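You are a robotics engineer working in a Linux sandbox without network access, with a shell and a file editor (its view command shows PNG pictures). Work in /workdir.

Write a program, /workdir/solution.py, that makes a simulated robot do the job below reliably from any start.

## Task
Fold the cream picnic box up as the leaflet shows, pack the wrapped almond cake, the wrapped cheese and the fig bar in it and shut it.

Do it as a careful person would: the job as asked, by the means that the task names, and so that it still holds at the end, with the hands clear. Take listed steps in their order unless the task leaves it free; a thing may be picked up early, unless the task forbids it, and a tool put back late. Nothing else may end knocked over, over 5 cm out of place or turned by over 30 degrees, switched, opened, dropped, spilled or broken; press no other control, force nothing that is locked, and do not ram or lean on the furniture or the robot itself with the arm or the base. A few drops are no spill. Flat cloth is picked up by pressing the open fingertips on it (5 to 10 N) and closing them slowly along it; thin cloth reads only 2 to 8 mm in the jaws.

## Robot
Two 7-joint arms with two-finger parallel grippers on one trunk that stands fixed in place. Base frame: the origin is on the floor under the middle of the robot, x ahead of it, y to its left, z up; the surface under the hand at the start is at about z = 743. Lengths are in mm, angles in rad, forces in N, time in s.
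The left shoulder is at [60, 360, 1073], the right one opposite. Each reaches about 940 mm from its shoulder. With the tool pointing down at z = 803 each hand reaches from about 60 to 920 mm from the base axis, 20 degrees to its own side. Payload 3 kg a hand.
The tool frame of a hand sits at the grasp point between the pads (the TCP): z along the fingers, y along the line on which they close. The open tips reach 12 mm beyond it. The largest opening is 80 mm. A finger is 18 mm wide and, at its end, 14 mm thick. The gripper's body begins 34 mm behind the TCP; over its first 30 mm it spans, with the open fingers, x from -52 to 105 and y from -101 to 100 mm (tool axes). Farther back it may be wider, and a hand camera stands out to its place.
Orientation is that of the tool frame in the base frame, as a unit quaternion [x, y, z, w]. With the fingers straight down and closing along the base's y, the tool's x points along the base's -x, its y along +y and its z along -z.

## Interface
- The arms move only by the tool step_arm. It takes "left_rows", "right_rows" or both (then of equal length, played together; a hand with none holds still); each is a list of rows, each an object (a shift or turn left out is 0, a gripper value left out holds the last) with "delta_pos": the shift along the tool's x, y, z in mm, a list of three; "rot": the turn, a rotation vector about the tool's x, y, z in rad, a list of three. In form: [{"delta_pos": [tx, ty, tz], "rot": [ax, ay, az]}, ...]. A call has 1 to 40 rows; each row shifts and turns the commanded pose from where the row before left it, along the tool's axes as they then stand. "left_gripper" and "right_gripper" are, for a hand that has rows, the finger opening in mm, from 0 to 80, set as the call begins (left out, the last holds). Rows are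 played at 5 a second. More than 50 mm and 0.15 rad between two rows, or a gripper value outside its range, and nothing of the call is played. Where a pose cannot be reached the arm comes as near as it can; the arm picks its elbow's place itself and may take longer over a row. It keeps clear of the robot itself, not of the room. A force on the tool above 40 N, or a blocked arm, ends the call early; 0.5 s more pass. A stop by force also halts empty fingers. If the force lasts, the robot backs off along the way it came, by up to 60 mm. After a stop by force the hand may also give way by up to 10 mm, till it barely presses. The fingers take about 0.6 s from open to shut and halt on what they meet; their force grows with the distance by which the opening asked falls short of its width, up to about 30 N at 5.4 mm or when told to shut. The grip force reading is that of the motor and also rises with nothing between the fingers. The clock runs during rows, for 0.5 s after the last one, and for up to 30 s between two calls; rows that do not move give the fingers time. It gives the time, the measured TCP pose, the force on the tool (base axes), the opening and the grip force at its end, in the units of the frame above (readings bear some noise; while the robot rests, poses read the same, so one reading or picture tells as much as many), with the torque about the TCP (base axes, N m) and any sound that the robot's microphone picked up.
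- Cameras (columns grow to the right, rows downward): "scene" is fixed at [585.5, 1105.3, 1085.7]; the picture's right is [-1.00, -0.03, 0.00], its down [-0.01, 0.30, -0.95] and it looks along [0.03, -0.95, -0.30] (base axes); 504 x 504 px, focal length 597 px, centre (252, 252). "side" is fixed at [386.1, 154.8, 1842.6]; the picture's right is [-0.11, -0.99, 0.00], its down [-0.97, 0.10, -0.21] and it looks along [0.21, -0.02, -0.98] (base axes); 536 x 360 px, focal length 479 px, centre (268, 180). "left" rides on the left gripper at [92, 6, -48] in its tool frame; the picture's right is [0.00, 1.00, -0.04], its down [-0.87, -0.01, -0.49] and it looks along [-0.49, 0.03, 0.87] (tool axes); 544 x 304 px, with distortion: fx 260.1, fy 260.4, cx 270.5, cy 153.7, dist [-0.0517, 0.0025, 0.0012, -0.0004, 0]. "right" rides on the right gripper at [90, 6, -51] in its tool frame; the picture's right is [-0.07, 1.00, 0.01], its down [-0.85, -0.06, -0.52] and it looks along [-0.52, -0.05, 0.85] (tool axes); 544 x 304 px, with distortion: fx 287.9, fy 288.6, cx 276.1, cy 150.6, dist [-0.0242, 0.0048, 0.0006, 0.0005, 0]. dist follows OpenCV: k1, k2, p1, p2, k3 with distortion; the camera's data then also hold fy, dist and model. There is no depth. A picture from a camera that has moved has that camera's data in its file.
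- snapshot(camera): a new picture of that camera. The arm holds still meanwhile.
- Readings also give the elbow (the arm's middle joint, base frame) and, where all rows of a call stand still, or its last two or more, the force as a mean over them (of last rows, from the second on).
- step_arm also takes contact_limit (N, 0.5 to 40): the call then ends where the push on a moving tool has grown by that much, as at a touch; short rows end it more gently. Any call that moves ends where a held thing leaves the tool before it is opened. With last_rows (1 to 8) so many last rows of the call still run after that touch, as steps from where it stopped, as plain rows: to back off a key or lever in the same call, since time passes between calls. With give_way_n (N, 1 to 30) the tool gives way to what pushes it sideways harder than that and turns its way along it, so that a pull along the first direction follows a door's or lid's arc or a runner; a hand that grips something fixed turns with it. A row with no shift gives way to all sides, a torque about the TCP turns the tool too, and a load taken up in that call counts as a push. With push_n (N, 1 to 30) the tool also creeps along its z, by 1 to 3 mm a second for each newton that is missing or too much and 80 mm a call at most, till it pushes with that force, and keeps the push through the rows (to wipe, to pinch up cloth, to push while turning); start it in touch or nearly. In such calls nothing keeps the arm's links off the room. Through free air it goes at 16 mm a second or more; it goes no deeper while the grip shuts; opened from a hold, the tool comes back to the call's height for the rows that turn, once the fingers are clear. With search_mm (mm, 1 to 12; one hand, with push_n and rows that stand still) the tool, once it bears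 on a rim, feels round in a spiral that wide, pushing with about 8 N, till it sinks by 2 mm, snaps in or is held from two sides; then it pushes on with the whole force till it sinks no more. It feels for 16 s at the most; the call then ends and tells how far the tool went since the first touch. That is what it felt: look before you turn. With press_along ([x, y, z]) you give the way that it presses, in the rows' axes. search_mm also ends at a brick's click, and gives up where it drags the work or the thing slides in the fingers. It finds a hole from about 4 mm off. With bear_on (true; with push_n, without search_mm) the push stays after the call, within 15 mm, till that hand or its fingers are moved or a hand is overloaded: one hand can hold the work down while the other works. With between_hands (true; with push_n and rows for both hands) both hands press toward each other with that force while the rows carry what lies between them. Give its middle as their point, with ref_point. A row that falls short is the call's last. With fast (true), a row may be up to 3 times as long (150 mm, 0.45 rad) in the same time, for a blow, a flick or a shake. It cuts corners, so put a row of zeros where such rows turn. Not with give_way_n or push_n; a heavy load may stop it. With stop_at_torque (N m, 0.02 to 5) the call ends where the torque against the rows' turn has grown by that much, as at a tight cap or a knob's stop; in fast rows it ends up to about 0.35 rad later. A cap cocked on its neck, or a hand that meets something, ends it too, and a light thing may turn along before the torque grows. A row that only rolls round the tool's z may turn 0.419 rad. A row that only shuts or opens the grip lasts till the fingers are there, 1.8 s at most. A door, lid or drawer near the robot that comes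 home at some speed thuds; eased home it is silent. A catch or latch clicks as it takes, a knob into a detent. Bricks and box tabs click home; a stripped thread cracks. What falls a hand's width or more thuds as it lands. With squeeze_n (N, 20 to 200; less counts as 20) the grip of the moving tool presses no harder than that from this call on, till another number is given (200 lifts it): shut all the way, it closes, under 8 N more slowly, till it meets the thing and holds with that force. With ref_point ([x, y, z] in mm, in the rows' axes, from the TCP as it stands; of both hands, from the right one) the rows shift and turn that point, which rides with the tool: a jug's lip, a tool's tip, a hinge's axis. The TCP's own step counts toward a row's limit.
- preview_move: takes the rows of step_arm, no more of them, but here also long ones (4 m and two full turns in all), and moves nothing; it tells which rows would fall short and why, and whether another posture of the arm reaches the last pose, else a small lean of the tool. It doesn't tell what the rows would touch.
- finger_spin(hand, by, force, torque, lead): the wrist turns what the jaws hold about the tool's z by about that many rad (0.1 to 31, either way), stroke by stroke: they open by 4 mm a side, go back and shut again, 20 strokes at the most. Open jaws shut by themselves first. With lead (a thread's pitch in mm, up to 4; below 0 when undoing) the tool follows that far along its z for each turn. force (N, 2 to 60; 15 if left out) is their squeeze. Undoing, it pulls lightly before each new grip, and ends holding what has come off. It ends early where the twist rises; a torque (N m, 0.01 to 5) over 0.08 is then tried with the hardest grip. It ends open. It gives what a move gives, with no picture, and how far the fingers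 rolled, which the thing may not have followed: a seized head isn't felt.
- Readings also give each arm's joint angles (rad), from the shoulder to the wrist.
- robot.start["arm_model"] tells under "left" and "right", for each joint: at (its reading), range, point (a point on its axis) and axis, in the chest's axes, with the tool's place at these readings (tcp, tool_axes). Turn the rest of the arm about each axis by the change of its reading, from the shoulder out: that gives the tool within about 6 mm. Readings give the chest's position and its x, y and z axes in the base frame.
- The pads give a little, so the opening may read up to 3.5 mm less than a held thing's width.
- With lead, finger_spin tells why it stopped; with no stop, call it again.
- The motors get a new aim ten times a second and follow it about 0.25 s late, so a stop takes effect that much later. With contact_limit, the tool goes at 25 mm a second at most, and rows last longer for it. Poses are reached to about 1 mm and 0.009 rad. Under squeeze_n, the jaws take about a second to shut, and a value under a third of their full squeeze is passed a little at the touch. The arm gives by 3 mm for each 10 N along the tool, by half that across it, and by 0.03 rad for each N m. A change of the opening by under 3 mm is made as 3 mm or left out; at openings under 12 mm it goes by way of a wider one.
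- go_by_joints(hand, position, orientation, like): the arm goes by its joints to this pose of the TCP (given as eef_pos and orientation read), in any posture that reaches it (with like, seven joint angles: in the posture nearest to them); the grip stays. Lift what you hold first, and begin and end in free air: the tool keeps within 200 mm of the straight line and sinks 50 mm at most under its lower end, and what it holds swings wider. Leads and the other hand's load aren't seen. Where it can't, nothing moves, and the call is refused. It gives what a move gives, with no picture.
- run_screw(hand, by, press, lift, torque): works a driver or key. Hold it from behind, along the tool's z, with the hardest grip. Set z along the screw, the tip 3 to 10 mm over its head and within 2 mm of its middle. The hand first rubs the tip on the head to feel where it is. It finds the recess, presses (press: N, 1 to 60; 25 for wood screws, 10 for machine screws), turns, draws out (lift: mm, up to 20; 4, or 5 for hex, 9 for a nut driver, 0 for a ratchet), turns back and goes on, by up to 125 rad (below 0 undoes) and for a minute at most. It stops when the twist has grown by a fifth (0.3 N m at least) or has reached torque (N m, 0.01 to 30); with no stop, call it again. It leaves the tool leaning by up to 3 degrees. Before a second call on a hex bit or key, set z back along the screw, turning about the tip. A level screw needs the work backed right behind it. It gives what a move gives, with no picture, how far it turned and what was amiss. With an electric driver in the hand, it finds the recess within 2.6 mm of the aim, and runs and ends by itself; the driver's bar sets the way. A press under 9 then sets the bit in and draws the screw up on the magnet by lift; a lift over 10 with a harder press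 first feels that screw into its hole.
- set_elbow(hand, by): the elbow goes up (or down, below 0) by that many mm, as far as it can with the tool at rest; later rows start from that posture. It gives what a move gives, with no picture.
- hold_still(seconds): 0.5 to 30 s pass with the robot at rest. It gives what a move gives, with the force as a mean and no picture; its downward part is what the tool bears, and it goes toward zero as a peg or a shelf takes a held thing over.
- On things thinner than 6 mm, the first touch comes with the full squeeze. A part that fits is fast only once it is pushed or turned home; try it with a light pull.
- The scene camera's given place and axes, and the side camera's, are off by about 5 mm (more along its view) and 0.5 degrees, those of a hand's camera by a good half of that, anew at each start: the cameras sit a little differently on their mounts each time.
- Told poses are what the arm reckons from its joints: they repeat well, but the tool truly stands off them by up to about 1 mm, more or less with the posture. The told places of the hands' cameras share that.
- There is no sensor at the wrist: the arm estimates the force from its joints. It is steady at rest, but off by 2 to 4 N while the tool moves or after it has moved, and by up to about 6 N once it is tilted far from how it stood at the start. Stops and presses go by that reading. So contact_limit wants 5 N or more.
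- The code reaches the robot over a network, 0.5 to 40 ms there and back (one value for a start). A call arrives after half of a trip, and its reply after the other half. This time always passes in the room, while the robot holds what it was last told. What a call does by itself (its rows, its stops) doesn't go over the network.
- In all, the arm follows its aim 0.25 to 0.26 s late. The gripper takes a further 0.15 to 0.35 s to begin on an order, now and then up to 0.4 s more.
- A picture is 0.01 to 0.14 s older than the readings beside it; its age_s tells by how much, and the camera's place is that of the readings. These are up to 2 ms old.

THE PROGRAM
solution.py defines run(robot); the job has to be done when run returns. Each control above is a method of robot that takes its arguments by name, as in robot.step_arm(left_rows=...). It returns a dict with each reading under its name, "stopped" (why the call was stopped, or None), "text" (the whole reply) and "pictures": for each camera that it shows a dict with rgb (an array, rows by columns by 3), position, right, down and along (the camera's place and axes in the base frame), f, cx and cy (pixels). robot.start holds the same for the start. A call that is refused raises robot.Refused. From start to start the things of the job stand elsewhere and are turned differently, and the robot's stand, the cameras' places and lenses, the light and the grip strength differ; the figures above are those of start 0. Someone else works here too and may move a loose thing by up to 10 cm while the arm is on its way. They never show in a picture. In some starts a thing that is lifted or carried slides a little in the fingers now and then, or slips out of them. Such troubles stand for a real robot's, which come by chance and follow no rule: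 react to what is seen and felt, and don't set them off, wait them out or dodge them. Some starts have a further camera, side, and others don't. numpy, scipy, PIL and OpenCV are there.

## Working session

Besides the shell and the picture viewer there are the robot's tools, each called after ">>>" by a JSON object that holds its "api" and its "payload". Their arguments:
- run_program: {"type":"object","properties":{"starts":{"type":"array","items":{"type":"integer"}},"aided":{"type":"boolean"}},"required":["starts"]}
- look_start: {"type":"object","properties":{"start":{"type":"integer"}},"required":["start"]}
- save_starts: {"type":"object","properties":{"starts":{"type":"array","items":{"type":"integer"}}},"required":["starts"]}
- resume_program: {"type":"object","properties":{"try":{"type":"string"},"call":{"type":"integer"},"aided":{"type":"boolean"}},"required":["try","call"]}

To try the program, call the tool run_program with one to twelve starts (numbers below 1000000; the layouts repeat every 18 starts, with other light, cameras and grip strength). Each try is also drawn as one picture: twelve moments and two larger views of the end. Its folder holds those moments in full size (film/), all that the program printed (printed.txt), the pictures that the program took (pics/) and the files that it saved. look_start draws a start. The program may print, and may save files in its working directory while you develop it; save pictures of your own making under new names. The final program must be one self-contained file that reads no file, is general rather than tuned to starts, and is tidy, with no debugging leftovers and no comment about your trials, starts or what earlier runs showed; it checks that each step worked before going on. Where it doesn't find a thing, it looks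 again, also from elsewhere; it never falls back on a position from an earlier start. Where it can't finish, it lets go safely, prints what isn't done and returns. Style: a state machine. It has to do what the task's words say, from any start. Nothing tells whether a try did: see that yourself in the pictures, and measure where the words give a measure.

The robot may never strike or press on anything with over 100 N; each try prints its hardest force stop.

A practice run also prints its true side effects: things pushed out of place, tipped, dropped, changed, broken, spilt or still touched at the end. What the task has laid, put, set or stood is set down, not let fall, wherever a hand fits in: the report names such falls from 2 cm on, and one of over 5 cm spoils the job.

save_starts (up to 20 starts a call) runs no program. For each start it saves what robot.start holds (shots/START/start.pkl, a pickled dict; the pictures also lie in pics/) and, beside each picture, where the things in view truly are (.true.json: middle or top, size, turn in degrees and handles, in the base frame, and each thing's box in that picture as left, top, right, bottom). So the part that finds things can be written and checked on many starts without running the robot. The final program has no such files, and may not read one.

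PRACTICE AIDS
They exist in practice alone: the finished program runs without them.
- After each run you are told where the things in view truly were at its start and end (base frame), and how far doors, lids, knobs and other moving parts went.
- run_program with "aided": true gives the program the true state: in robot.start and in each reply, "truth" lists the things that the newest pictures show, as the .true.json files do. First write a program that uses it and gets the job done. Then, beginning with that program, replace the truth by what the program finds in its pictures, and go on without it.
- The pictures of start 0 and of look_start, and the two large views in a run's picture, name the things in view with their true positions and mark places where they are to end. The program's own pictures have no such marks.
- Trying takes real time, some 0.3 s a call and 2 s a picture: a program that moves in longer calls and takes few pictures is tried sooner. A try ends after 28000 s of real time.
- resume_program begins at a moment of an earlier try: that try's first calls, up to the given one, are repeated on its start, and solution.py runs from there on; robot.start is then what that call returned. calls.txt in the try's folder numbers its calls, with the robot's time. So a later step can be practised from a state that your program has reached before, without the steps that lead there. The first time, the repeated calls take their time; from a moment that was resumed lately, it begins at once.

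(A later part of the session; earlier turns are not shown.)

>>> {"api": "resume_program", "payload": {"try": "061_start195", "call": 298, "aided": true}}

```text
start 195: the program crashed; ended at 712 s after 121 calls; force stops 1, the hardest at 41 N; side effects: wj cake is still touched; picture: runs/062_start195/film.png
truly, at the start (base frame, mm): cream picnic box middle [526.0, 208.0, 742.0], turned 16.0 degrees; wrapped almond cake middle [539.0, -115.0, 761.0], turned -19.0 degrees; cream picnic box inside top [525.0, 210.0, 743.0], turned 16.0 degrees; wrapped cheese middle [628.0, -109.0, 759.0], turned 72.0 degrees; fig bar middle [705.0, -109.0, 759.0], turned 117.0 degrees; picnic serving board middle [625.0, -125.0, 745.0], turned 83.0 degrees; cream picnic box back wall middle [491.0, 331.0, 742.0], turned to -0.0 degrees (shut 90.0, open 0.0); cream picnic box right side middle [643.0, 242.0, 742.0], turned to 0.0 degrees (shut 90.0, open 0.0); cream picnic box left side middle [408.0, 175.0, 742.0], turned to 0.0 degrees (shut 90.0, open 0.0); cream picnic box inner wall middle [577.0, 31.0, 742.0], turned to 0.0 degrees (shut 90.0, open 0.0); cream picnic box right back ear middle [608.0, 364.0, 742.0], turned to 0.0 degrees (shut 90.0, open 0.0); cream picnic box left back ear middle [374.0, 296.0, 742.0], turned to 0.0 degrees (shut 90.0, open 0.0); cream picnic box front wall middle [561.0, 86.0, 742.0], turned to -0.0 degrees (shut 90.0, open 0.0); cream picnic box wall top middle [569.0, 58.0, 742.0], turned to -0.0 degrees (shut 90.0, open 0.0); cream picnic box right front ear middle [678.0, 120.0, 742.0], turned to -0.0 degrees (shut 90.0, open 0.0); cream picnic box left front ear middle [444.0, 52.0, 742.0], turned to -0.0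 degrees (shut 90.0, open 0.0)
truly, at the end (base frame, mm): cream picnic box middle [577.0, 149.0, 742.0], turned 33.0 degrees; wrapped almond cake middle [538.0, -115.0, 761.0], turned -18.0 degrees; cream picnic box inside top [576.0, 150.0, 743.0], turned 33.0 degrees; wrapped cheese middle [628.0, -109.0, 759.0], turned 72.0 degrees; fig bar middle [601.0, 111.0, 751.0], turned 33.0 degrees; picnic serving board middle [625.0, -125.0, 745.0], turned 83.0 degrees; cream picnic box left front ear middle [574.0, 29.0, 768.0], turned to 89.6 degrees (shut 90.0, open 0.0); cream picnic box lid flap middle [397.0, 427.0, 857.0], turned to 54.2 degrees (shut 90.0, open 0.0); cream picnic box front wall middle [633.0, 63.0, 767.0], turned to 89.5 degrees (shut 90.0, open 0.0); cream picnic box wall top middle [631.0, 66.0, 793.0], turned to 80.1 degrees (shut 90.0, open 0.0); cream picnic box inner wall middle [629.0, 69.0, 769.0], turned to 98.9 degrees (shut 90.0, open 0.0); cream picnic box left side middle [496.0, 96.0, 767.0], turned to 88.8 degrees (shut 90.0, open 0.0); cream picnic box right lid wing middle [528.0, 394.0, 819.0], turned to 89.8 degrees (shut 90.0, open 0.0); cream picnic box lid middle [448.0, 348.0, 799.0], turned to -2.2 degrees (shut 90.0, open 0.0); cream picnic box right front ear middle [688.0, 103.0, 768.0], turned to 89.6 degrees (shut 90.0, open 0.0); cream picnic box left lid wing middle [373.0, 294.0, 819.0], turned to 88.6 degrees (shut 90.0, open 0.0)
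truly, parts that move: cream picnic box back wall turns from 90 (shut) to 0 (open) degrees: -0 at the start, -2.9 to 30.5 on the way, 24.5 at the end; cream picnic box right side turns from 90 (shut) to 0 (open) degrees: 0 at the start, 0 to 134.7 on the way, 89.1 at the end; cream picnic box left side turns from 90 (shut) to 0 (open) degrees: 0 at the start, 0 to 132.5 on the way, 88.8 at the end; cream picnic box inner wall turns from 90 (shut) to 0 (open) degrees: 0 at the start, 0 to 110 on the way, 98.9 at the end; cream picnic box right back ear turns from 90 (shut) to 0 (open) degrees: 0 at the start, -0.6 to 161.2 on the way, 92.8 at the end; cream picnic box left back ear turns from 90 (shut) to 0 (open) degrees: 0 at the start, 0 to 162.9 on the way, 93.8 at the end; cream picnic box front wall turns from 90 (shut) to 0 (open) degrees: -0 at the start, -0 to 91.3 on the way, 89.5 at the end; cream picnic box wall top turns from 90 (shut) to 0 (open) degrees: -0 at the start, -0 to 97.8 on the way, 80.1 at the end
0.2 0.2/0.6 0.0/0.4 0.0/1.0 0.0/0.9 0.0/0.4 up -0.1/1.2 -0.1/1.1 -0.1/1.0 -0.1/1.3 -0.1/1.3 9.0 0 [85.0, 50.0, 21.0]
0.4 -0.1/0.6 -0.1/0.6 -0.1/1.0 -0.1/0.0 -0.1/0.7 up -0.1/0.4 -0.1/0.8 -0.1/0.5 -0.1/0.7 -0.1/0.7 0.0 0 [85.0, 50.0, 21.0]
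0.6 0.6/0.6 0.7/0.4 0.4/0.9 0.6/0.5 0.6/1.3 up 0.0/2.6 0.0/2.8 0.0/3.1 0.0/2.4 0.0/3.5 9.0 0 [85.0, 50.0, 21.0]
0.8 -0.3/0.0 -0.3/0.1 -0.3/0.1 -0.3/0.0 -0.3/0.0 up -0.3/0.0 -0.3/0.2 -0.3/0.0 -0.3/0.1 -0.3/0.2 0.0 0 [85.0, 50.0, 21.0]
1.0 2.5/1.5 2.5/1.2 2.5/1.5 2.7/1.7 2.5/1.5 up 2.5/1.3 2.4/2.0 2.3/2.4 2.3/2.6 2.3/2.5 5.0 0 [85.0, 50.0, 21.0]
1.3 0.4/2.9 0.6/2.6 0.4/3.2 0.4/3.4 0.6/3.3 up 0.6/2.8 0.6/2.9 0.6/2.4 0.6/3.3 0.6/3.0 8.0 0 [85.0, 50.0, 21.0]
1.6 0.4/3.0 0.6/3.7 0.4/3.1 0.6/3.1 0.4/3.9 up 0.9/2.4 0.9/2.3 0.9/2.5 0.9/1.9 0.9/2.2 7.0 0 [85.0, 50.0, 21.0]
2.0 1.6/1.4 1.4/1.7 1.4/1.6 1.6/1.6 1.4/1.6 up 1.3/2.2 1.3/1.8 1.3/1.9 1.3/2.5 1.3/2.2 9.0 0 [85.0, 50.0, 21.0]
2.5 1.6/2.7 1.6/3.3 1.6/2.9 1.6/3.2 1.7/2.5 up 1.6/2.7 1.6/3.5 1.6/3.2 1.7/2.5 1.7/3.1 9.0 0 [85.0, 50.0, 21.0]
0.6 0.2/0.8 0.2/1.0 0.2/0.5 0.2/1.0 0.2/1.3 up 0.2/1.4 0.2/0.7 0.2/0.4 0.2/0.8 0.2/0.8 9.0 0 [85.0, 50.0, 21.0]
Traceback (most recent call last):
  File "solution.py", line 14, in run
    open('/nonexistent')
    ~~~~^^^^^^^^^^^^^^^^
FileNotFoundError: [Errno 2] No such file or directory: '/nonexistent'
```

```bash
cd /workdir && cat src/e_job.py
```

```text
# ---------------------------------------------------------------- the job

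TRAY_PLACE = (500, 305, 3)      # (x, y, yaw) at which both arms reach all round the tray
LID_PLACE = (575, 150, 32)      # the same for the lid
SLOTS = {FIG_BAR: (0, -44, 0), CAKE: (-34, 32, 90), CHEESE: (38, 32, 90)}      # (x, y, yaw) in the tray
BACK_EARS = {"far back ear": 170, "near back ear": 157}         # the angles to push them to
FRONT_EARS = {"near front ear": 125, "far front ear": 125}
RIM_TURN = rot(Z, 180)          # the right hand across the front wall, its camera away from the robot
FRONT_TURN = rot(X, 30) @ rot(Z, 90)        # the right hand along the front wall, leaning away from the lid
WING_MIDDLE = 254


class Job:
    """The state machine. Each state is a method that names the next one.

    The find and check states look at how far the job has come and choose the step that is due. The others do that
    step and hand back to them. After a setback the hands let go, and the box is looked for again."""

    def __init__(self, robot):
        self.arms = Arms(robot)
        self.mounts = {camera: np.zeros(6) for camera in (*HANDS, SCENE)}
        self.lens = {}
        for hand in HANDS:
            picture, (position, axes) = robot.start["pictures"][hand], self.arms.pose(hand)
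            self.lens[hand] = (picture["position"] - position) @ axes, picture["along"] @ axes
        self.table_level = {hand: 0.0 for hand in HANDS}
        self.box, self.folds, self.blank_views, self.casts = Frame((570, 190, NOMINAL_TABLE), 0), {}, [], {}
        self.locked = self.folded_up = self.carrying = False
        self.food, self.food_views, self.packed = None, [], []
        self.state = "find_blank"

    def run(self):
        visits = Counter()
        while self.state != "done":
            step = self.state, len(self.packed)
            visits[step] += 1
            if visits[step] > (12 if self.state.startswith(("find", "check", "recover")) else 4):
                self.state = "give_up"
            try:
                self.state = getattr(self, self.state)()
            except Setback as setback:
                print(f"{self.state}: {setback}")
                self.state = "recover"

    # ---- setbacks

    def let_go(self):
        """Put back what is carried, and draw both hands clear; one that steadies the box goes last."""
        if self.carrying:
            self.carrying = False
            self.arms.go(RIGHT, self.arms.shifted(RIGHT, 70 * Z), self.food_grip(75), step=20, free=True)
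            self.set_down(self.food_grip(8))
        heights = {hand: self.arms.point(hand)[2] - self.box.origin[2] for hand in HANDS}
        if max(heights.values()) < 100 and not self.arms.pinching:
            self.arms.part(35)
        for hand in sorted(HANDS, key=lambda hand: hand in self.arms.pinching):
            if self.arms.gap(hand) < 14:
                self.arms.grip(hand, 30)
            if heights[hand] < 150:
                self.arms.withdraw(hand, 40, max(0, 110 - heights[hand]))
        for hand in (RIGHT, LEFT):
            self.arms.go(hand, self.arms.home[hand], free=True)
            self.arms.unwind(hand)

    def recover(self):
        self.let_go()
        if not self.folds:
            return "find_blank"
        self.box_has_moved()
        return "check_lid" if self.locked else "check_tray"

    def give_up(self):
        undone = [] if self.folded_up else ["folding the box"]
        undone += [f"packing the {name}" for name in SLOTS if name not in self.packed] + ["shutting the lid"]
        print("Not done:", ", ".join(undone))
        try:
            self.let_go()
        except Setback as setback:
            print(f"The hands may not be clear: {setback}")
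        return "done"

    # ---- looking

    def view(self, camera):
        return View(camera, self.arms.call("snapshot", camera=camera)["pictures"][camera], self.mounts)

    def look(self, targets, distance, slant):
        """Views for {hand: (point, yaw)}: its camera looks at the point from that distance, slant off the vertical."""
        paths = {}
        for hand, (point, yaw) in targets.items():
            place, along = self.lens[hand]
            axes = rot(Z, yaw) @ rot(Y, np.degrees(np.arccos(along[2])) - slant) @ DOWN
            paths[hand] = [(point - axes @ (place + distance * along), axes)]
        self.arms.move(paths, gap=80, free=True)
        for hand in targets:
            self.arms.unwind(hand)
        return [self.view(hand) for hand in targets]

    def survey(self, left, right, slant=43):
        """Views from all cameras; each hand looks at (a point of the box, from that yaw)."""
        targets = {hand: (self.box.world(point), yaw) for hand, (point, yaw) in zip(HANDS, (left, right))}
        return self.look(targets, 330, slant) + [self.view(SCENE)]

    def survey_tray(self):
        return self.survey(((0, 60, 0), self.box.yaw - 90), ((0, -60, 0), self.box.yaw + 90))

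    def sight(self, views, loose=(), **options):
        sighting = Sighting(views, BOX, self.box, self.folds, loose, **options)
        require(sighting.agreement() > 0.45, "the box does not look as expected")
        self.box, self.folds = sighting.frame, sighting.values

    def measure(self, views, *panels):
        """Update the box's frame and the angles of these panels."""
        frame = Sighting(views, BOX, self.box, self.folds, reaches=(20, 10, 5)).frame
        for panel in panels:
            self.folds[panel] = crease_angle(views, frame, self.folds, panel)
        self.box = frame
        self.sight(views, [panel for panel in panels if not panel.endswith("ear")], reaches=(8, 4, 3))

    def short_of(self, panels, angle):
        return [panel for panel in panels if self.folds.get(panel, 0) < angle]

    def box_has_moved(self):
        """Whether the scene camera shows the box elsewhere; if so, its frame follows."""
        scene = self.view(SCENE)
        here = Sighting([scene], BOX, self.box, self.folds, reaches=(2,))
        best = Sighting([scene], BOX, scan_for_box(scene, self.box, self.folds, 180, 40), self.folds)
        moved = best.agreement() > here.agreement() + 0.2
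        if moved:
            self.box = best.frame
        return moved

    def check_box_in_place(self):
        require(not self.box_has_moved(), "the box has been moved")

    def pinch(self, hand, approach, grip, gap=40):
        self.arms.go(hand, approach, gap=gap, free=True)
        self.check_box_in_place()
        self.arms.go(hand, grip, step=15)
        self.arms.pinch(hand)

    def release(self, hand):
        self.arms.grip(hand, 40)
        self.arms.withdraw(hand, 40, 60)

    # ---- the flat blank

    def find_blank(self):
        def candidates():
            yield self.view(SCENE)
            for y in (230, 120):
                yield from self.look({LEFT: (np.array([600, y, NOMINAL_TABLE]), -20)}, 520, 15)

        for view in candidates():
            frame = scan_for_box(view, Frame((570, 190, NOMINAL_TABLE), 0), {}, 240, 88)
            sighting = Sighting([view], BOX, frame, {}, height_doubt=10)
            if sighting.agreement() > 0.55:
                break
        else:
            raise Setback("the flat box is not to be seen")
        self.box = sighting.frame
        views = self.survey(((0, 110, 0), -90), ((0, -20, 0), 90))
        views += self.survey(((0, 200, 0), -15), ((0, -90, 0), 15), slant=30)
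        self.mounts.update({camera: np.zeros(6) for camera in self.mounts})
        self.sight(views, height_doubt=10, calibrate=True, reaches=(30, 12, 6, 3))
        require(all(Sighting(part, BOX, self.box, {}, reaches=(2,)).agreement() > 0.6 for part in (views[:3], views[3:])),
                "the views of the flat box disagree")
        self.blank_views = views
        self.casts = {camera: card_cast([v for v in views if v.camera == camera], self.box) for camera in self.mounts}
        return "crease_sides" if self.room_between_arms() > 5 else "turn_blank"

    def room_between_arms(self):
        """The angle by which the near side lies to the right of the left arm when that reaches for the far side."""
        x, y = self.box.world((SIDE_X + SIDE_DEPTH, 0, 0))[:2] - SHOULDER[LEFT]
        return self.box.yaw - np.degrees(np.arctan2(y, x))

    def turn_blank(self):
        """Push the lid's end of the blank toward the robot, so that it swings round its other end."""
        squeeze = Squeeze(self.arms, self.box.at((0, 225, 0)), WINGS, self.table_level)
        beside = Stance(squeeze.edge + 8, 5, -12)
        self.arms.go(RIGHT, self.arms.shifted(RIGHT, -120 * Y), free=True)
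        self.arms.go(LEFT, *[squeeze.pose(LEFT, beside._replace(x=x, z=z)) for x, z in ((60, 120), (beside.x, 40))], gap=0)
        self.check_box_in_place()
        self.arms.go(LEFT, squeeze.pose(LEFT, beside), step=6)
        self.arms.touch_down(LEFT)
        beside = beside._replace(z=squeeze.contact(LEFT)[2] + 0.9)
        self.arms.go(LEFT, squeeze.pose(LEFT, beside._replace(z=beside.z + 1)))
        turns = sweep(0, 15 - self.room_between_arms(), 1)
        self.arms.go(LEFT, *[squeeze.pose(LEFT, beside, squeeze.frame.swung((0, -370, 0), yaw=a)) for a in turns])
        self.arms.withdraw(LEFT, 40, 100)
        return "find_blank"

    def crease_sides(self):
        """Take the blank by its side edges, carry it to the work place, and squeeze it till both creases buckle."""
        squeeze = Squeeze(self.arms, self.box, SIDES, self.table_level)
        edge = squeeze.edge
        beside = Stance(edge + 6, 4, -2.5)
        self.arms.move({LEFT: [self.box.pose((100, 200, 200))], RIGHT: [self.box.pose((-170, -90, 60))]}, free=True)
        self.arms.go(RIGHT, squeeze.pose(RIGHT, beside._replace(z=20)), step=20)
        self.arms.go(LEFT, self.box.pose((130, 0, 140)), squeeze.pose(LEFT, beside._replace(z=20)), step=25)
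        self.check_box_in_place()
        squeeze.go(beside, step=5, free=True)
        self.arms.touch_down(*HANDS)
        levels = [squeeze.contact(hand)[2] for hand in HANDS]
        self.table_level.update(zip(HANDS, levels - np.mean(levels)))
        squeeze.frame = self.box = self.box.at((0, 0, np.mean(levels)))
        squeeze.go(beside._replace(z=1.8), step=1.5, free=True)
        self.sight(self.blank_views, calibrate=True, reaches=(6, 3))
        squeeze.frame = self.box
        lifted, held = Stance(edge, 6, -2.5, push=7), Stance(edge, 20, -8, up=12, push=9)
        squeeze.go(beside._replace(z=0.5), Stance(edge + 0.5, 0.5, -2.5), lifted._replace(z=1), lifted, step=1.5)
        # The edges walk up the fingers: the blank hangs on one finger of each hand while the other takes hold deeper.
        squeeze.go(Stance(edge, 6, -2.5, push=7, finger=42, swivel=3),
                   Stance(edge, 28, -2.5, push=7, finger=42, swivel=3, roll=15),
                   Stance(edge, 28, -2.5, push=7, finger=42, roll=15),
                   Stance(edge, 20, -2.5, up=14, push=8, finger=-42, swivel=-3, roll=15),
                   Stance(edge, 28, -2.5, up=14, push=8, finger=-42, swivel=-3, roll=-7),
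                   Stance(edge, 28, -2.5, up=14, push=8, finger=-42, roll=-7),
                   held, step=4, turn=2.3)
        squeeze.check_hold(held)
        squeeze.carry(held, [self.box.toward(TRAY_PLACE, share) for share in sweep(0, 1, 0.1)])
        squeeze.check_hold(held)
        self.box, self.folds = squeeze.frame, dict.fromkeys(SIDES.panels, 36)
        squeeze.go(held._replace(z=16, push=16), squeeze.buckling(18, -8, 270, 24), step=1.5)
        squeeze.go(*[squeeze.buckling(a, (a - 44) / 3, min(330, 15 * a), 24) for a in sweep(20, 62, 3)])
        eased = squeeze.ease(60, 36)
        squeeze.go(eased._replace(x=edge + 5), Stance(edge, 130), step=20)
        return "check_tray"

    # ---- the tray

    def check_tray(self):
        self.measure(self.survey_tray(), *SIDES.panels, *BACK_EARS)
        if len(self.short_of(SIDES.panels, 8)) == 2:
            self.folds = {}
            return "find_blank"
        if self.short_of(SIDES.panels, SIDES.enough - 5 * (not self.short_of(BACK_EARS, 45))):
            return "raise_sides"
        if not self.box.near(TRAY_PLACE):
            return "move_box"
        return "fold_back_ears" if self.short_of(BACK_EARS, 83) else "hold_tray"

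    def raise_sides(self):
        squeeze = Squeeze(self.arms, self.box, SIDES, self.table_level)
        self.arms.move({LEFT: [self.box.pose((150, 200, 200))], RIGHT: [self.box.pose((-170, -190, 170))]}, free=True)
        squeeze.hover(self.folds)
        self.check_box_in_place()
        squeeze.nip([self.box.toward(TRAY_PLACE, share) for share in sweep(0, 1, 0.34)])
        self.box = squeeze.frame
        self.folds.update(dict.fromkeys(SIDES.panels, 76))
        squeeze.overfold(66)
        squeeze.go(Stance(135, 25), Stance(140, 130), step=20)
        return "check_tray"

    def side_grip(self, sign, y, tilt, reach=27, lift=0, lean=10):
        """The pose that pinches the far (sign 1) or the near side wall, the camera over the tray."""
        wall = rot(Y, sign * lean)
        point = (sign * SIDE_X, y, CARD / 2 + lift) + wall @ (0, 0, reach)
        return self.box.pose(point, wall @ rot(X, -tilt) @ rot(Z, -90 * sign))

    def near_grip(self, reach=27, **changes):
        return self.side_grip(-1, -60, -10, reach, **changes)

    def far_grip(self, reach=27, **changes):
        return self.side_grip(1, 60, 15, reach, **changes)

    def rim_grip(self, reach=20, lift=0):
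        return self.box.pose((0, RIM_Y, reach + lift), RIM_TURN)

    def carry_box(self, frames):
        """The poses of the right hand that take the box, which it pinches, along these frames."""
        position, axes = self.arms.aim[RIGHT]
        return [(frame.world(self.box.local(position)), frame.axes @ self.box.axes.T @ axes) for frame in frames]

    def move_box(self):
        place, grip = (LID_PLACE, self.rim_grip) if self.locked else (TRAY_PLACE, self.near_grip)
        self.arms.go(LEFT, self.arms.shifted(LEFT, 100 * Y + 40 * Z), free=True)
        self.pinch(RIGHT, grip(100), grip())
        frames = [self.box.toward(place, share) for share in sweep(0, 1, 0.1)]
        self.arms.go(RIGHT, *self.carry_box([frame.at(3 * Z) for frame in frames] + frames[-1:]), step=12, turn=2.5)
        self.box = frames[-1]
        self.release(RIGHT)
        return "check_lid" if self.locked else "check_tray"

    def fold_ear(self, hand, ear, top):
        """Sweep an ear inward past square with the shut fingers, and let its crease set."""
        side, _, (_, end, _), _ = PANELS[ear]
        sign, wall = PANELS[side][2][0], self.folds[side]

        def behind(angle, height=30):
            x = SIDE_X + 27 * cosd(wall) + 15 * cosd(angle) - 36 * sind(angle)
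            y = EAR_Y + 36 * cosd(angle) + 15 * sind(angle)
            yaw = np.interp(angle, (-25, 60), (20, 90)) if sign > 0 else 90      # narrow on the leaflet's side
            return self.box.pose((sign * x, end * y, height), rot(X, -10 * end) @ rot(Z, -yaw * end))
< truncated lines 297-387 >
...94, 24, -10), gap=30)
        return "lock_front"

    def lock_front(self):
        """Pinch the rolled wall, rock the hand to drive its tabs down, and press them home with the palm."""
        x = self.box.local(self.arms.aim[RIGHT][0])[0]

        def astride(y, z, tilt):
            return self.box.pose((x, y, z), rot(X, tilt) @ RIM_TURN)

        self.arms.clicks = 0
        for _ in range(3):
            self.arms.go(RIGHT, astride(-96, 17, -12), step=3, turn=3)
            self.arms.go(RIGHT, *[astride(-99, 17, -12)] * 3, gap=0)
            self.arms.go(RIGHT, astride(-97, 18, -4), astride(-97, 19, 2), turn=1.5)
            self.arms.wait(3)
            self.arms.go(RIGHT, astride(-97, 19, 9), astride(-98, 18, 0), astride(-100, 17, -7), turn=1.2)
            self.arms.grip(RIGHT, 20)
            self.arms.go(RIGHT, astride(RIM_Y, 14, 0), astride(RIM_Y, 4, 0), step=1.5)
            if self.arms.clicks >= 2:
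                break
        require(self.arms.clicks >= 2, "the front wall's tabs have not clicked")
        self.locked = True
        self.folds.update(dict.fromkeys((*SIDES.panels, *FRONT_EARS), 89), front=90, top=81, inner=98)
        self.arms.grip(RIGHT, 40)
        self.arms.withdraw(RIGHT, 90)
        self.release(LEFT)
        self.measure(self.survey_tray())
        return "move_box"

    # ---- the lid

    def check_lid(self):
        views = self.survey(((0, 220, 60), self.box.yaw - 130), ((0, 60, 30), self.box.yaw + 70))
        swung = self.folds.get("lid", 0) > 0
        self.measure(views, "back", *["lid"] * swung, "flap", *WINGS.panels)
        if not self.box.near(LID_PLACE):
            return "move_box"
        if not self.folded_up:
            if self.folds["back"] < 15 or self.folds["flap"] < 30:
                return "fold_back"
            if len(self.short_of(WINGS.panels, 12)) == 2:
                return "crease_wings"
            if self.short_of(WINGS.panels, WINGS.enough):
                return "raise_wings"
        self.folded_up = True
        return "find_food" if len(self.packed) < len(SLOTS) else "shut_lid"

    def fold_back(self):
        """Tip the tray so that the flap can be pinched, then fold the back wall and the flap by it."""
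        def tipped(share):
            return flat.at((0, 0, 15 * np.sqrt(share))).swung((0, FRONT_Y, 0), pitch=17 * share)

        def flap_grip(back, lid, flap, reach=18, share=0):
            point = folded("flap", (0, FLAP_Y + reach, CARD / 2), {"back": back, "lid": lid, "flap": flap})
            return tipped(share).pose(point, rot(X, back + lid + flap - 90))

        flat, shares = self.box, sweep(0, 1, 0.07) ** 2
        hanging = self.folds["back"] - 2.7, -2, self.folds["flap"] * (self.folds["flap"] > 12)
        self.pinch(RIGHT, self.rim_grip(90), self.rim_grip())
        tipping = self.carry_box([tipped(s) for s in shares])
        self.arms.go(LEFT, flat.pose((0, 330, 260), rot(X, -45)), flap_grip(*hanging, 110, 1), gap=80, free=True)
        self.arms.go(RIGHT, *tipping)
        self.arms.go(LEFT, flap_grip(*hanging, 18, 1), step=15)
        self.arms.pinch(LEFT)
        self.arms.move({LEFT: [flap_grip(15 - 15 * s, 10 - 10 * s, 0, 19 - s, s) for s in shares[::-1]],
                        RIGHT: tipping[::-1]})
        self.arms.go(LEFT, *[flap_grip(a, 15, -5, 19) for a in sweep(18, 86, 4)])
        self.folds.update(back=26, lid=-2)
        self.arms.wait(3)
        self.arms.go(LEFT, *[flap_grip(a, 10, 0) for a in sweep(85, 45, 5)],
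                     *[flap_grip(45, 10, a) for a in sweep(5, 105, 5)])
        self.folds.update(flap=54)
        self.arms.wait(3)
        self.arms.go(LEFT, *[flap_grip(45, 10, a) for a in sweep(100, 55, 5)],
                     *[flap_grip(a, -2, 54) for a in sweep(51, 27, 3)])
        self.arms.grip(LEFT, 60)
        self.arms.withdraw(LEFT, 85)
        self.release(RIGHT)
        return "check_lid"

    def lid_frames(self, first, last):
        """The frames of the lid, at the middle of its wings, as it swings about the back crease."""
        level = self.box.at((0, WING_MIDDLE, 0))
        return [level.swung((0, BACK_Y - WING_MIDDLE, 0), pitch=pitch) for pitch in sweep(first, last, 2.4)]

    def crease_wings(self):
        """Press the lid flat, which tips the tray up, and squeeze it till the creases of both wings buckle."""
        frames = self.lid_frames(0, self.folds["back"] - 3)
        squeeze = Squeeze(self.arms, frames[0], WINGS, self.table_level)
        edge = squeeze.edge
        # Swivelled, the raised finger of each hand presses the lid flat while the other comes down beside the wing.
        over = Stance(edge + 6, 18, -2.5, up=12, finger=-31, swivel=15, roll=20)
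        held = Stance(edge, 16, -8, up=12, push=9, roll=2)
        for hand in HANDS:
            self.arms.go(hand, squeeze.pose(hand, over._replace(z=150, lean=0)), gap=60, free=True)
        self.check_box_in_place()
        squeeze.go(over._replace(z=80, lean=0), step=25)
        squeeze.go(over, step=6)
        squeeze.go(over._replace(x=edge, push=5), step=2)
        squeeze.go(over._replace(x=edge, push=5, swivel=0),
                   Stance(edge, 14, -2.5, up=12, push=5, finger=-43, swivel=-10, roll=20),
                   Stance(edge, 14, -2.5, up=12, push=5, finger=-43, swivel=-10, roll=6),
                   Stance(edge, 14, -2.5, up=12, push=6, finger=-43, roll=6),
                   held, step=4, turn=2.5)
        squeeze.check_hold(held)
        bent = squeeze.buckling(16, -9, 310, 22)
        squeeze.go(Stance(edge, 13, -9, up=12, push=16), bent, step=1.5)
        squeeze.go(*[bent._replace(push=push) for push in (25, 27, 27)])
        squeeze.go(*[squeeze.buckling(a, (a - 45) / 3, 310, 27) for a in (*sweep(17, 32, 1), *sweep(35, 62, 3))])
        self.folds.update(dict.fromkeys(WINGS.panels, 36))
        eased = squeeze.ease(60, 48)
        squeeze.carry(eased, frames)
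        squeeze.go(eased._replace(x=edge + 5, z=eased.z - 5), Stance(edge + 5, 130), step=15)
        return "check_lid"

    def raise_wings(self):
        frames = self.lid_frames(self.folds["back"] - 1.5, 0)
        squeeze = Squeeze(self.arms, frames[0], WINGS, self.table_level)
        self.arms.go(LEFT, frames[0].pose((150, 30, 170)), free=True)
        squeeze.hover(self.folds)
        self.check_box_in_place()
        squeeze.nip(frames)
        self.folds.update(dict.fromkeys(WINGS.panels, 88))
        squeeze.overfold(108)
        squeeze.carry(squeeze.pushing(108, 0), frames[:0:-1])
        squeeze.go(Stance(125, 25, 10), Stance(140, 130), step=15)
        return "check_lid"

    # ---- packing

    def food_name(self):
        return list(SLOTS)[len(self.packed)]

    def food_width(self):
        return stretched(self.food_name(), USUAL_SIZE[self.food_name()], self.food.values)[1]

    def sight_food(self, frame):
        """Fit the food's frame and size to the views of it; tells whether they agree."""
        self.food = Sighting(self.food_views, food_model(self.food_name()), frame, {}, DIMENSIONS,
                             height_doubt=8, reaches=(16, 10, 6, 4))
        return self.food.agreement() > 0.5

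    def food_is_at(self, frame, view, fit=0.4):
        return wrapper_fit(self.food_name(), view, self.casts, frame, self.food.values) > fit

    def food_grip(self, height):
        """The pose with the fingers across the food where it was found, the tips that high over its underside."""
        return Frame(self.food.frame.origin, wrap(self.food.frame.yaw, 35, 180)).pose((0, 0, height))

    def find_food(self):
        name, table, views = self.food_name(), self.box.origin[2], []
        self.arms.go(LEFT, self.box.pose((100, 330, 260)), free=True)
        for x, y, yaw in ((620, -170, 0), (600, -230, 70), (550, -380, -20), (560, 100, 60)):
            views += self.look({RIGHT: (np.array([x, y, table]), yaw)}, 420, 25)
            frame, score = spot_food(name, views, self.casts, table)
            if score > 0.75:
                break
        require(score > 0.3, f"the {name} is not to be seen")
        self.food_views = [self.look({RIGHT: (frame.origin, yaw)}, 230, 35)[0] for yaw in (-30, 30, 95)]
        frame, _ = spot_food(name, self.food_views, self.casts, table)
        return "pick_food" if self.sight_food(frame) else "find_food"

    def steady_grip_force(self):
        forces = []
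        for _ in range(3):
            self.arms.wait(0.5)
            forces.append(self.arms.grip_force(RIGHT))
        return np.mean(forces)

    def grip_gently(self):
        """Close in tiny steps till the jaws just press: a millimetre more would bring their full force.

        The jaws make no small moves, so they open again before each step."""
        width = self.food_width()
        step, force = (0.5, 1.8) if self.food_name() == CAKE else (0.2, 1.2)
        for gap in np.arange(width + 4.5, width - 9, -step):
            self.arms.grip(RIGHT, gap + 4.5)
            self.arms.grip(RIGHT, gap)
            if self.arms.grip_force(RIGHT) > force - 0.2 and self.steady_grip_force() > force:
                return True
        return False

    def pick_food(self):
        self.arms.go(RIGHT, self.food_grip(100), self.food_grip(50), free=True)
        self.food_views.append(self.view(RIGHT))
        if not (self.food_is_at(self.food.frame, self.food_views[-1]) and self.sight_food(self.food.frame)):
            return self.leave_food("has been moved")
        self.arms.go(RIGHT, self.food_grip(30), gap=self.food_width() + 11, free=True)
        if not self.food_is_at(self.food.frame, self.view(RIGHT)):
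            return self.leave_food("has been moved")
        self.arms.go(RIGHT, self.food_grip(7), step=5)
        if not self.grip_gently():
            return self.leave_food("is not between the fingers")
        self.arms.go(RIGHT, self.food_grip(24), step=4)
        if self.steady_grip_force() < 0.6:
            return self.leave_food("has slipped")
        self.carrying = True
        return "place_food"

    def leave_food(self, reason):
        print(f"The {self.food_name()} {reason}.")
        self.carrying = False
        self.arms.grip(RIGHT, max(self.arms.gap(RIGHT), self.food_width() + 9))
        self.arms.withdraw(RIGHT, 100)
        return "find_food"

    def set_down(self, pose):
        self.arms.go(RIGHT, (pose[0] + 20 * Z, pose[1]), step=15, free=True)
        self.arms.go(RIGHT, pose, step=4)
        self.arms.grip(RIGHT, self.food_width() + 9)
        self.carrying = False
        self.arms.withdraw(RIGHT, 85)

    def place_food(self):
        x, y, yaw = SLOTS[self.food_name()]
        slot = Frame(self.box.world((x, y, CARD)), self.box.yaw + yaw)
        above = slot.pose((0, 0, 80))
        self.arms.go(RIGHT, self.arms.shifted(RIGHT, Z * (above[0] - self.arms.aim[RIGHT][0])), above, step=20, turn=6)
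        if self.box_has_moved():
            return "place_food"
        if self.steady_grip_force() < 0.6:
            return self.leave_food("has slipped")
        self.set_down(slot.pose((0, 0, 8)))
        if not self.food_is_at(slot, self.view(RIGHT), fit=0.25):
            return self.leave_food("is not in its place")
        self.packed.append(self.food_name())
        return "find_food" if len(self.packed) < len(SLOTS) else "check_lid"

    # ---- shutting

    def shut_lid(self):
        """Swing the lid over with the left hand, tuck the flap in with the right, and press the lid home."""
        def bends(swing, flap=0):
            back = min(90, swing - np.interp(swing, (24, 98), (-2, 8)))
            return {"back": back, "lid": swing - back, "flap": flap}

        def on_lid(swing, reach, off=0):
            return folded("lid", (0, LID_Y + reach, -off), bends(swing))

        def hooking(swing, reach=173, tilt=None):
            tilt = tilt or np.interp(swing, (24, 90, 120, 150), (58, 10, 10, 36))
            off = 20 * np.tan(np.radians(max(0, 90 - swing - tilt)))
            return self.box.pose(on_lid(swing, reach, off), rot(X, -tilt), (0, 40, 12))

        def pressing(swing, tilt=None):
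            """One finger presses on the lid; without a tilt given, the other stands behind the back wall."""
            point = on_lid(swing, 70)
            tilt = tilt or np.degrees(np.arccos((BACK_Y + 2 - point[1]) / 80))
            return self.box.pose(point, rot(X, -tilt), (0, -40, 12))

        def in_front(y, z):
            return self.box.pose((0, y, z), FRONT_TURN, (-FINGER_HALF, 0, 12))

        def tucking(swing, flap):
            reach = min(30, on_lid(swing, FLAP_Y - LID_Y, -CARD / 2)[2] - 71)
            return in_front(*folded("flap", (0, FLAP_Y + reach, 0), bends(swing, flap))[1:])

        self.arms.go(RIGHT, in_front(-150, 110), in_front(-135, 75), gap=60, free=True)
        self.arms.go(LEFT, self.box.pose((0, 400, 260), rot(X, -30)), hooking(17, 260), gap=80, free=True)
        self.check_box_in_place()
        self.arms.go(RIGHT, in_front(-120, 42), in_front(FRONT_Y - 3, 42), step=10)
        self.arms.go(LEFT, hooking(17), step=20)
        self.arms.go(LEFT, *[hooking(a) for a in sweep(20, 120, 3.5)])
        self.folds.update(back=52, lid=45)
        self.arms.go(RIGHT, in_front(-170, 50), in_front(-190, 115), step=25)
        self.arms.go(LEFT, *[hooking(a) for a in sweep(123, 150, 3)])
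        self.arms.go(LEFT, hooking(150, 95), hooking(150, 90, 27), pressing(150, 27), step=10)
        self.arms.go(LEFT, pressing(150), pressing(156), pressing(161), step=4, turn=3)
        self.arms.go(RIGHT, tucking(161, 30), step=20)
        self.arms.go(RIGHT, *[tucking(161, a) for a in sweep(36, 102, 6)])
        swings = sweep(162, 171, 1)
        self.arms.move({LEFT: [pressing(a) for a in swings], RIGHT: [tucking(a, 102) for a in swings]})
        self.arms.go(RIGHT, in_front(-110, 75), in_front(-110, 110), step=8)
        self.arms.go(LEFT, *[pressing(a) for a in sweep(172, 179, 1)])
        self.press_lid()
        self.arms.withdraw(LEFT, 60, 100)
        return "check_shut"

    def press_lid(self):
        def over_flap(z):
            return self.box.pose((0, -78, z), FRONT_TURN, (FINGER_HALF, 0, 12))

        self.arms.go(RIGHT, over_flap(100), gap=60, step=20, free=True)
        self.arms.go(RIGHT, over_flap(66), step=10)
        self.arms.go(RIGHT, over_flap(52), step=2)
        self.arms.wait(4)
        self.arms.go(RIGHT, over_flap(70), step=10)
        self.arms.withdraw(RIGHT, 100)
        return "check_shut"

    def check_shut(self):
        views, folds = self.survey_tray(), {**self.folds, "back": 88, "lid": 92, "flap": 87}
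        folds["lid"] = crease_angle(views, self.box, folds, "lid")
        shut = Sighting(views, BOX, self.box, folds, ["lid"], reaches=(20, 10, 5, 3))
        if shut.agreement() < 0.65 or shut.values["lid"] < 78:
            return "check_lid"
        return "done" if shut.values["lid"] > 88 else "press_lid"


def run(robot):
    Job(robot).run()
```

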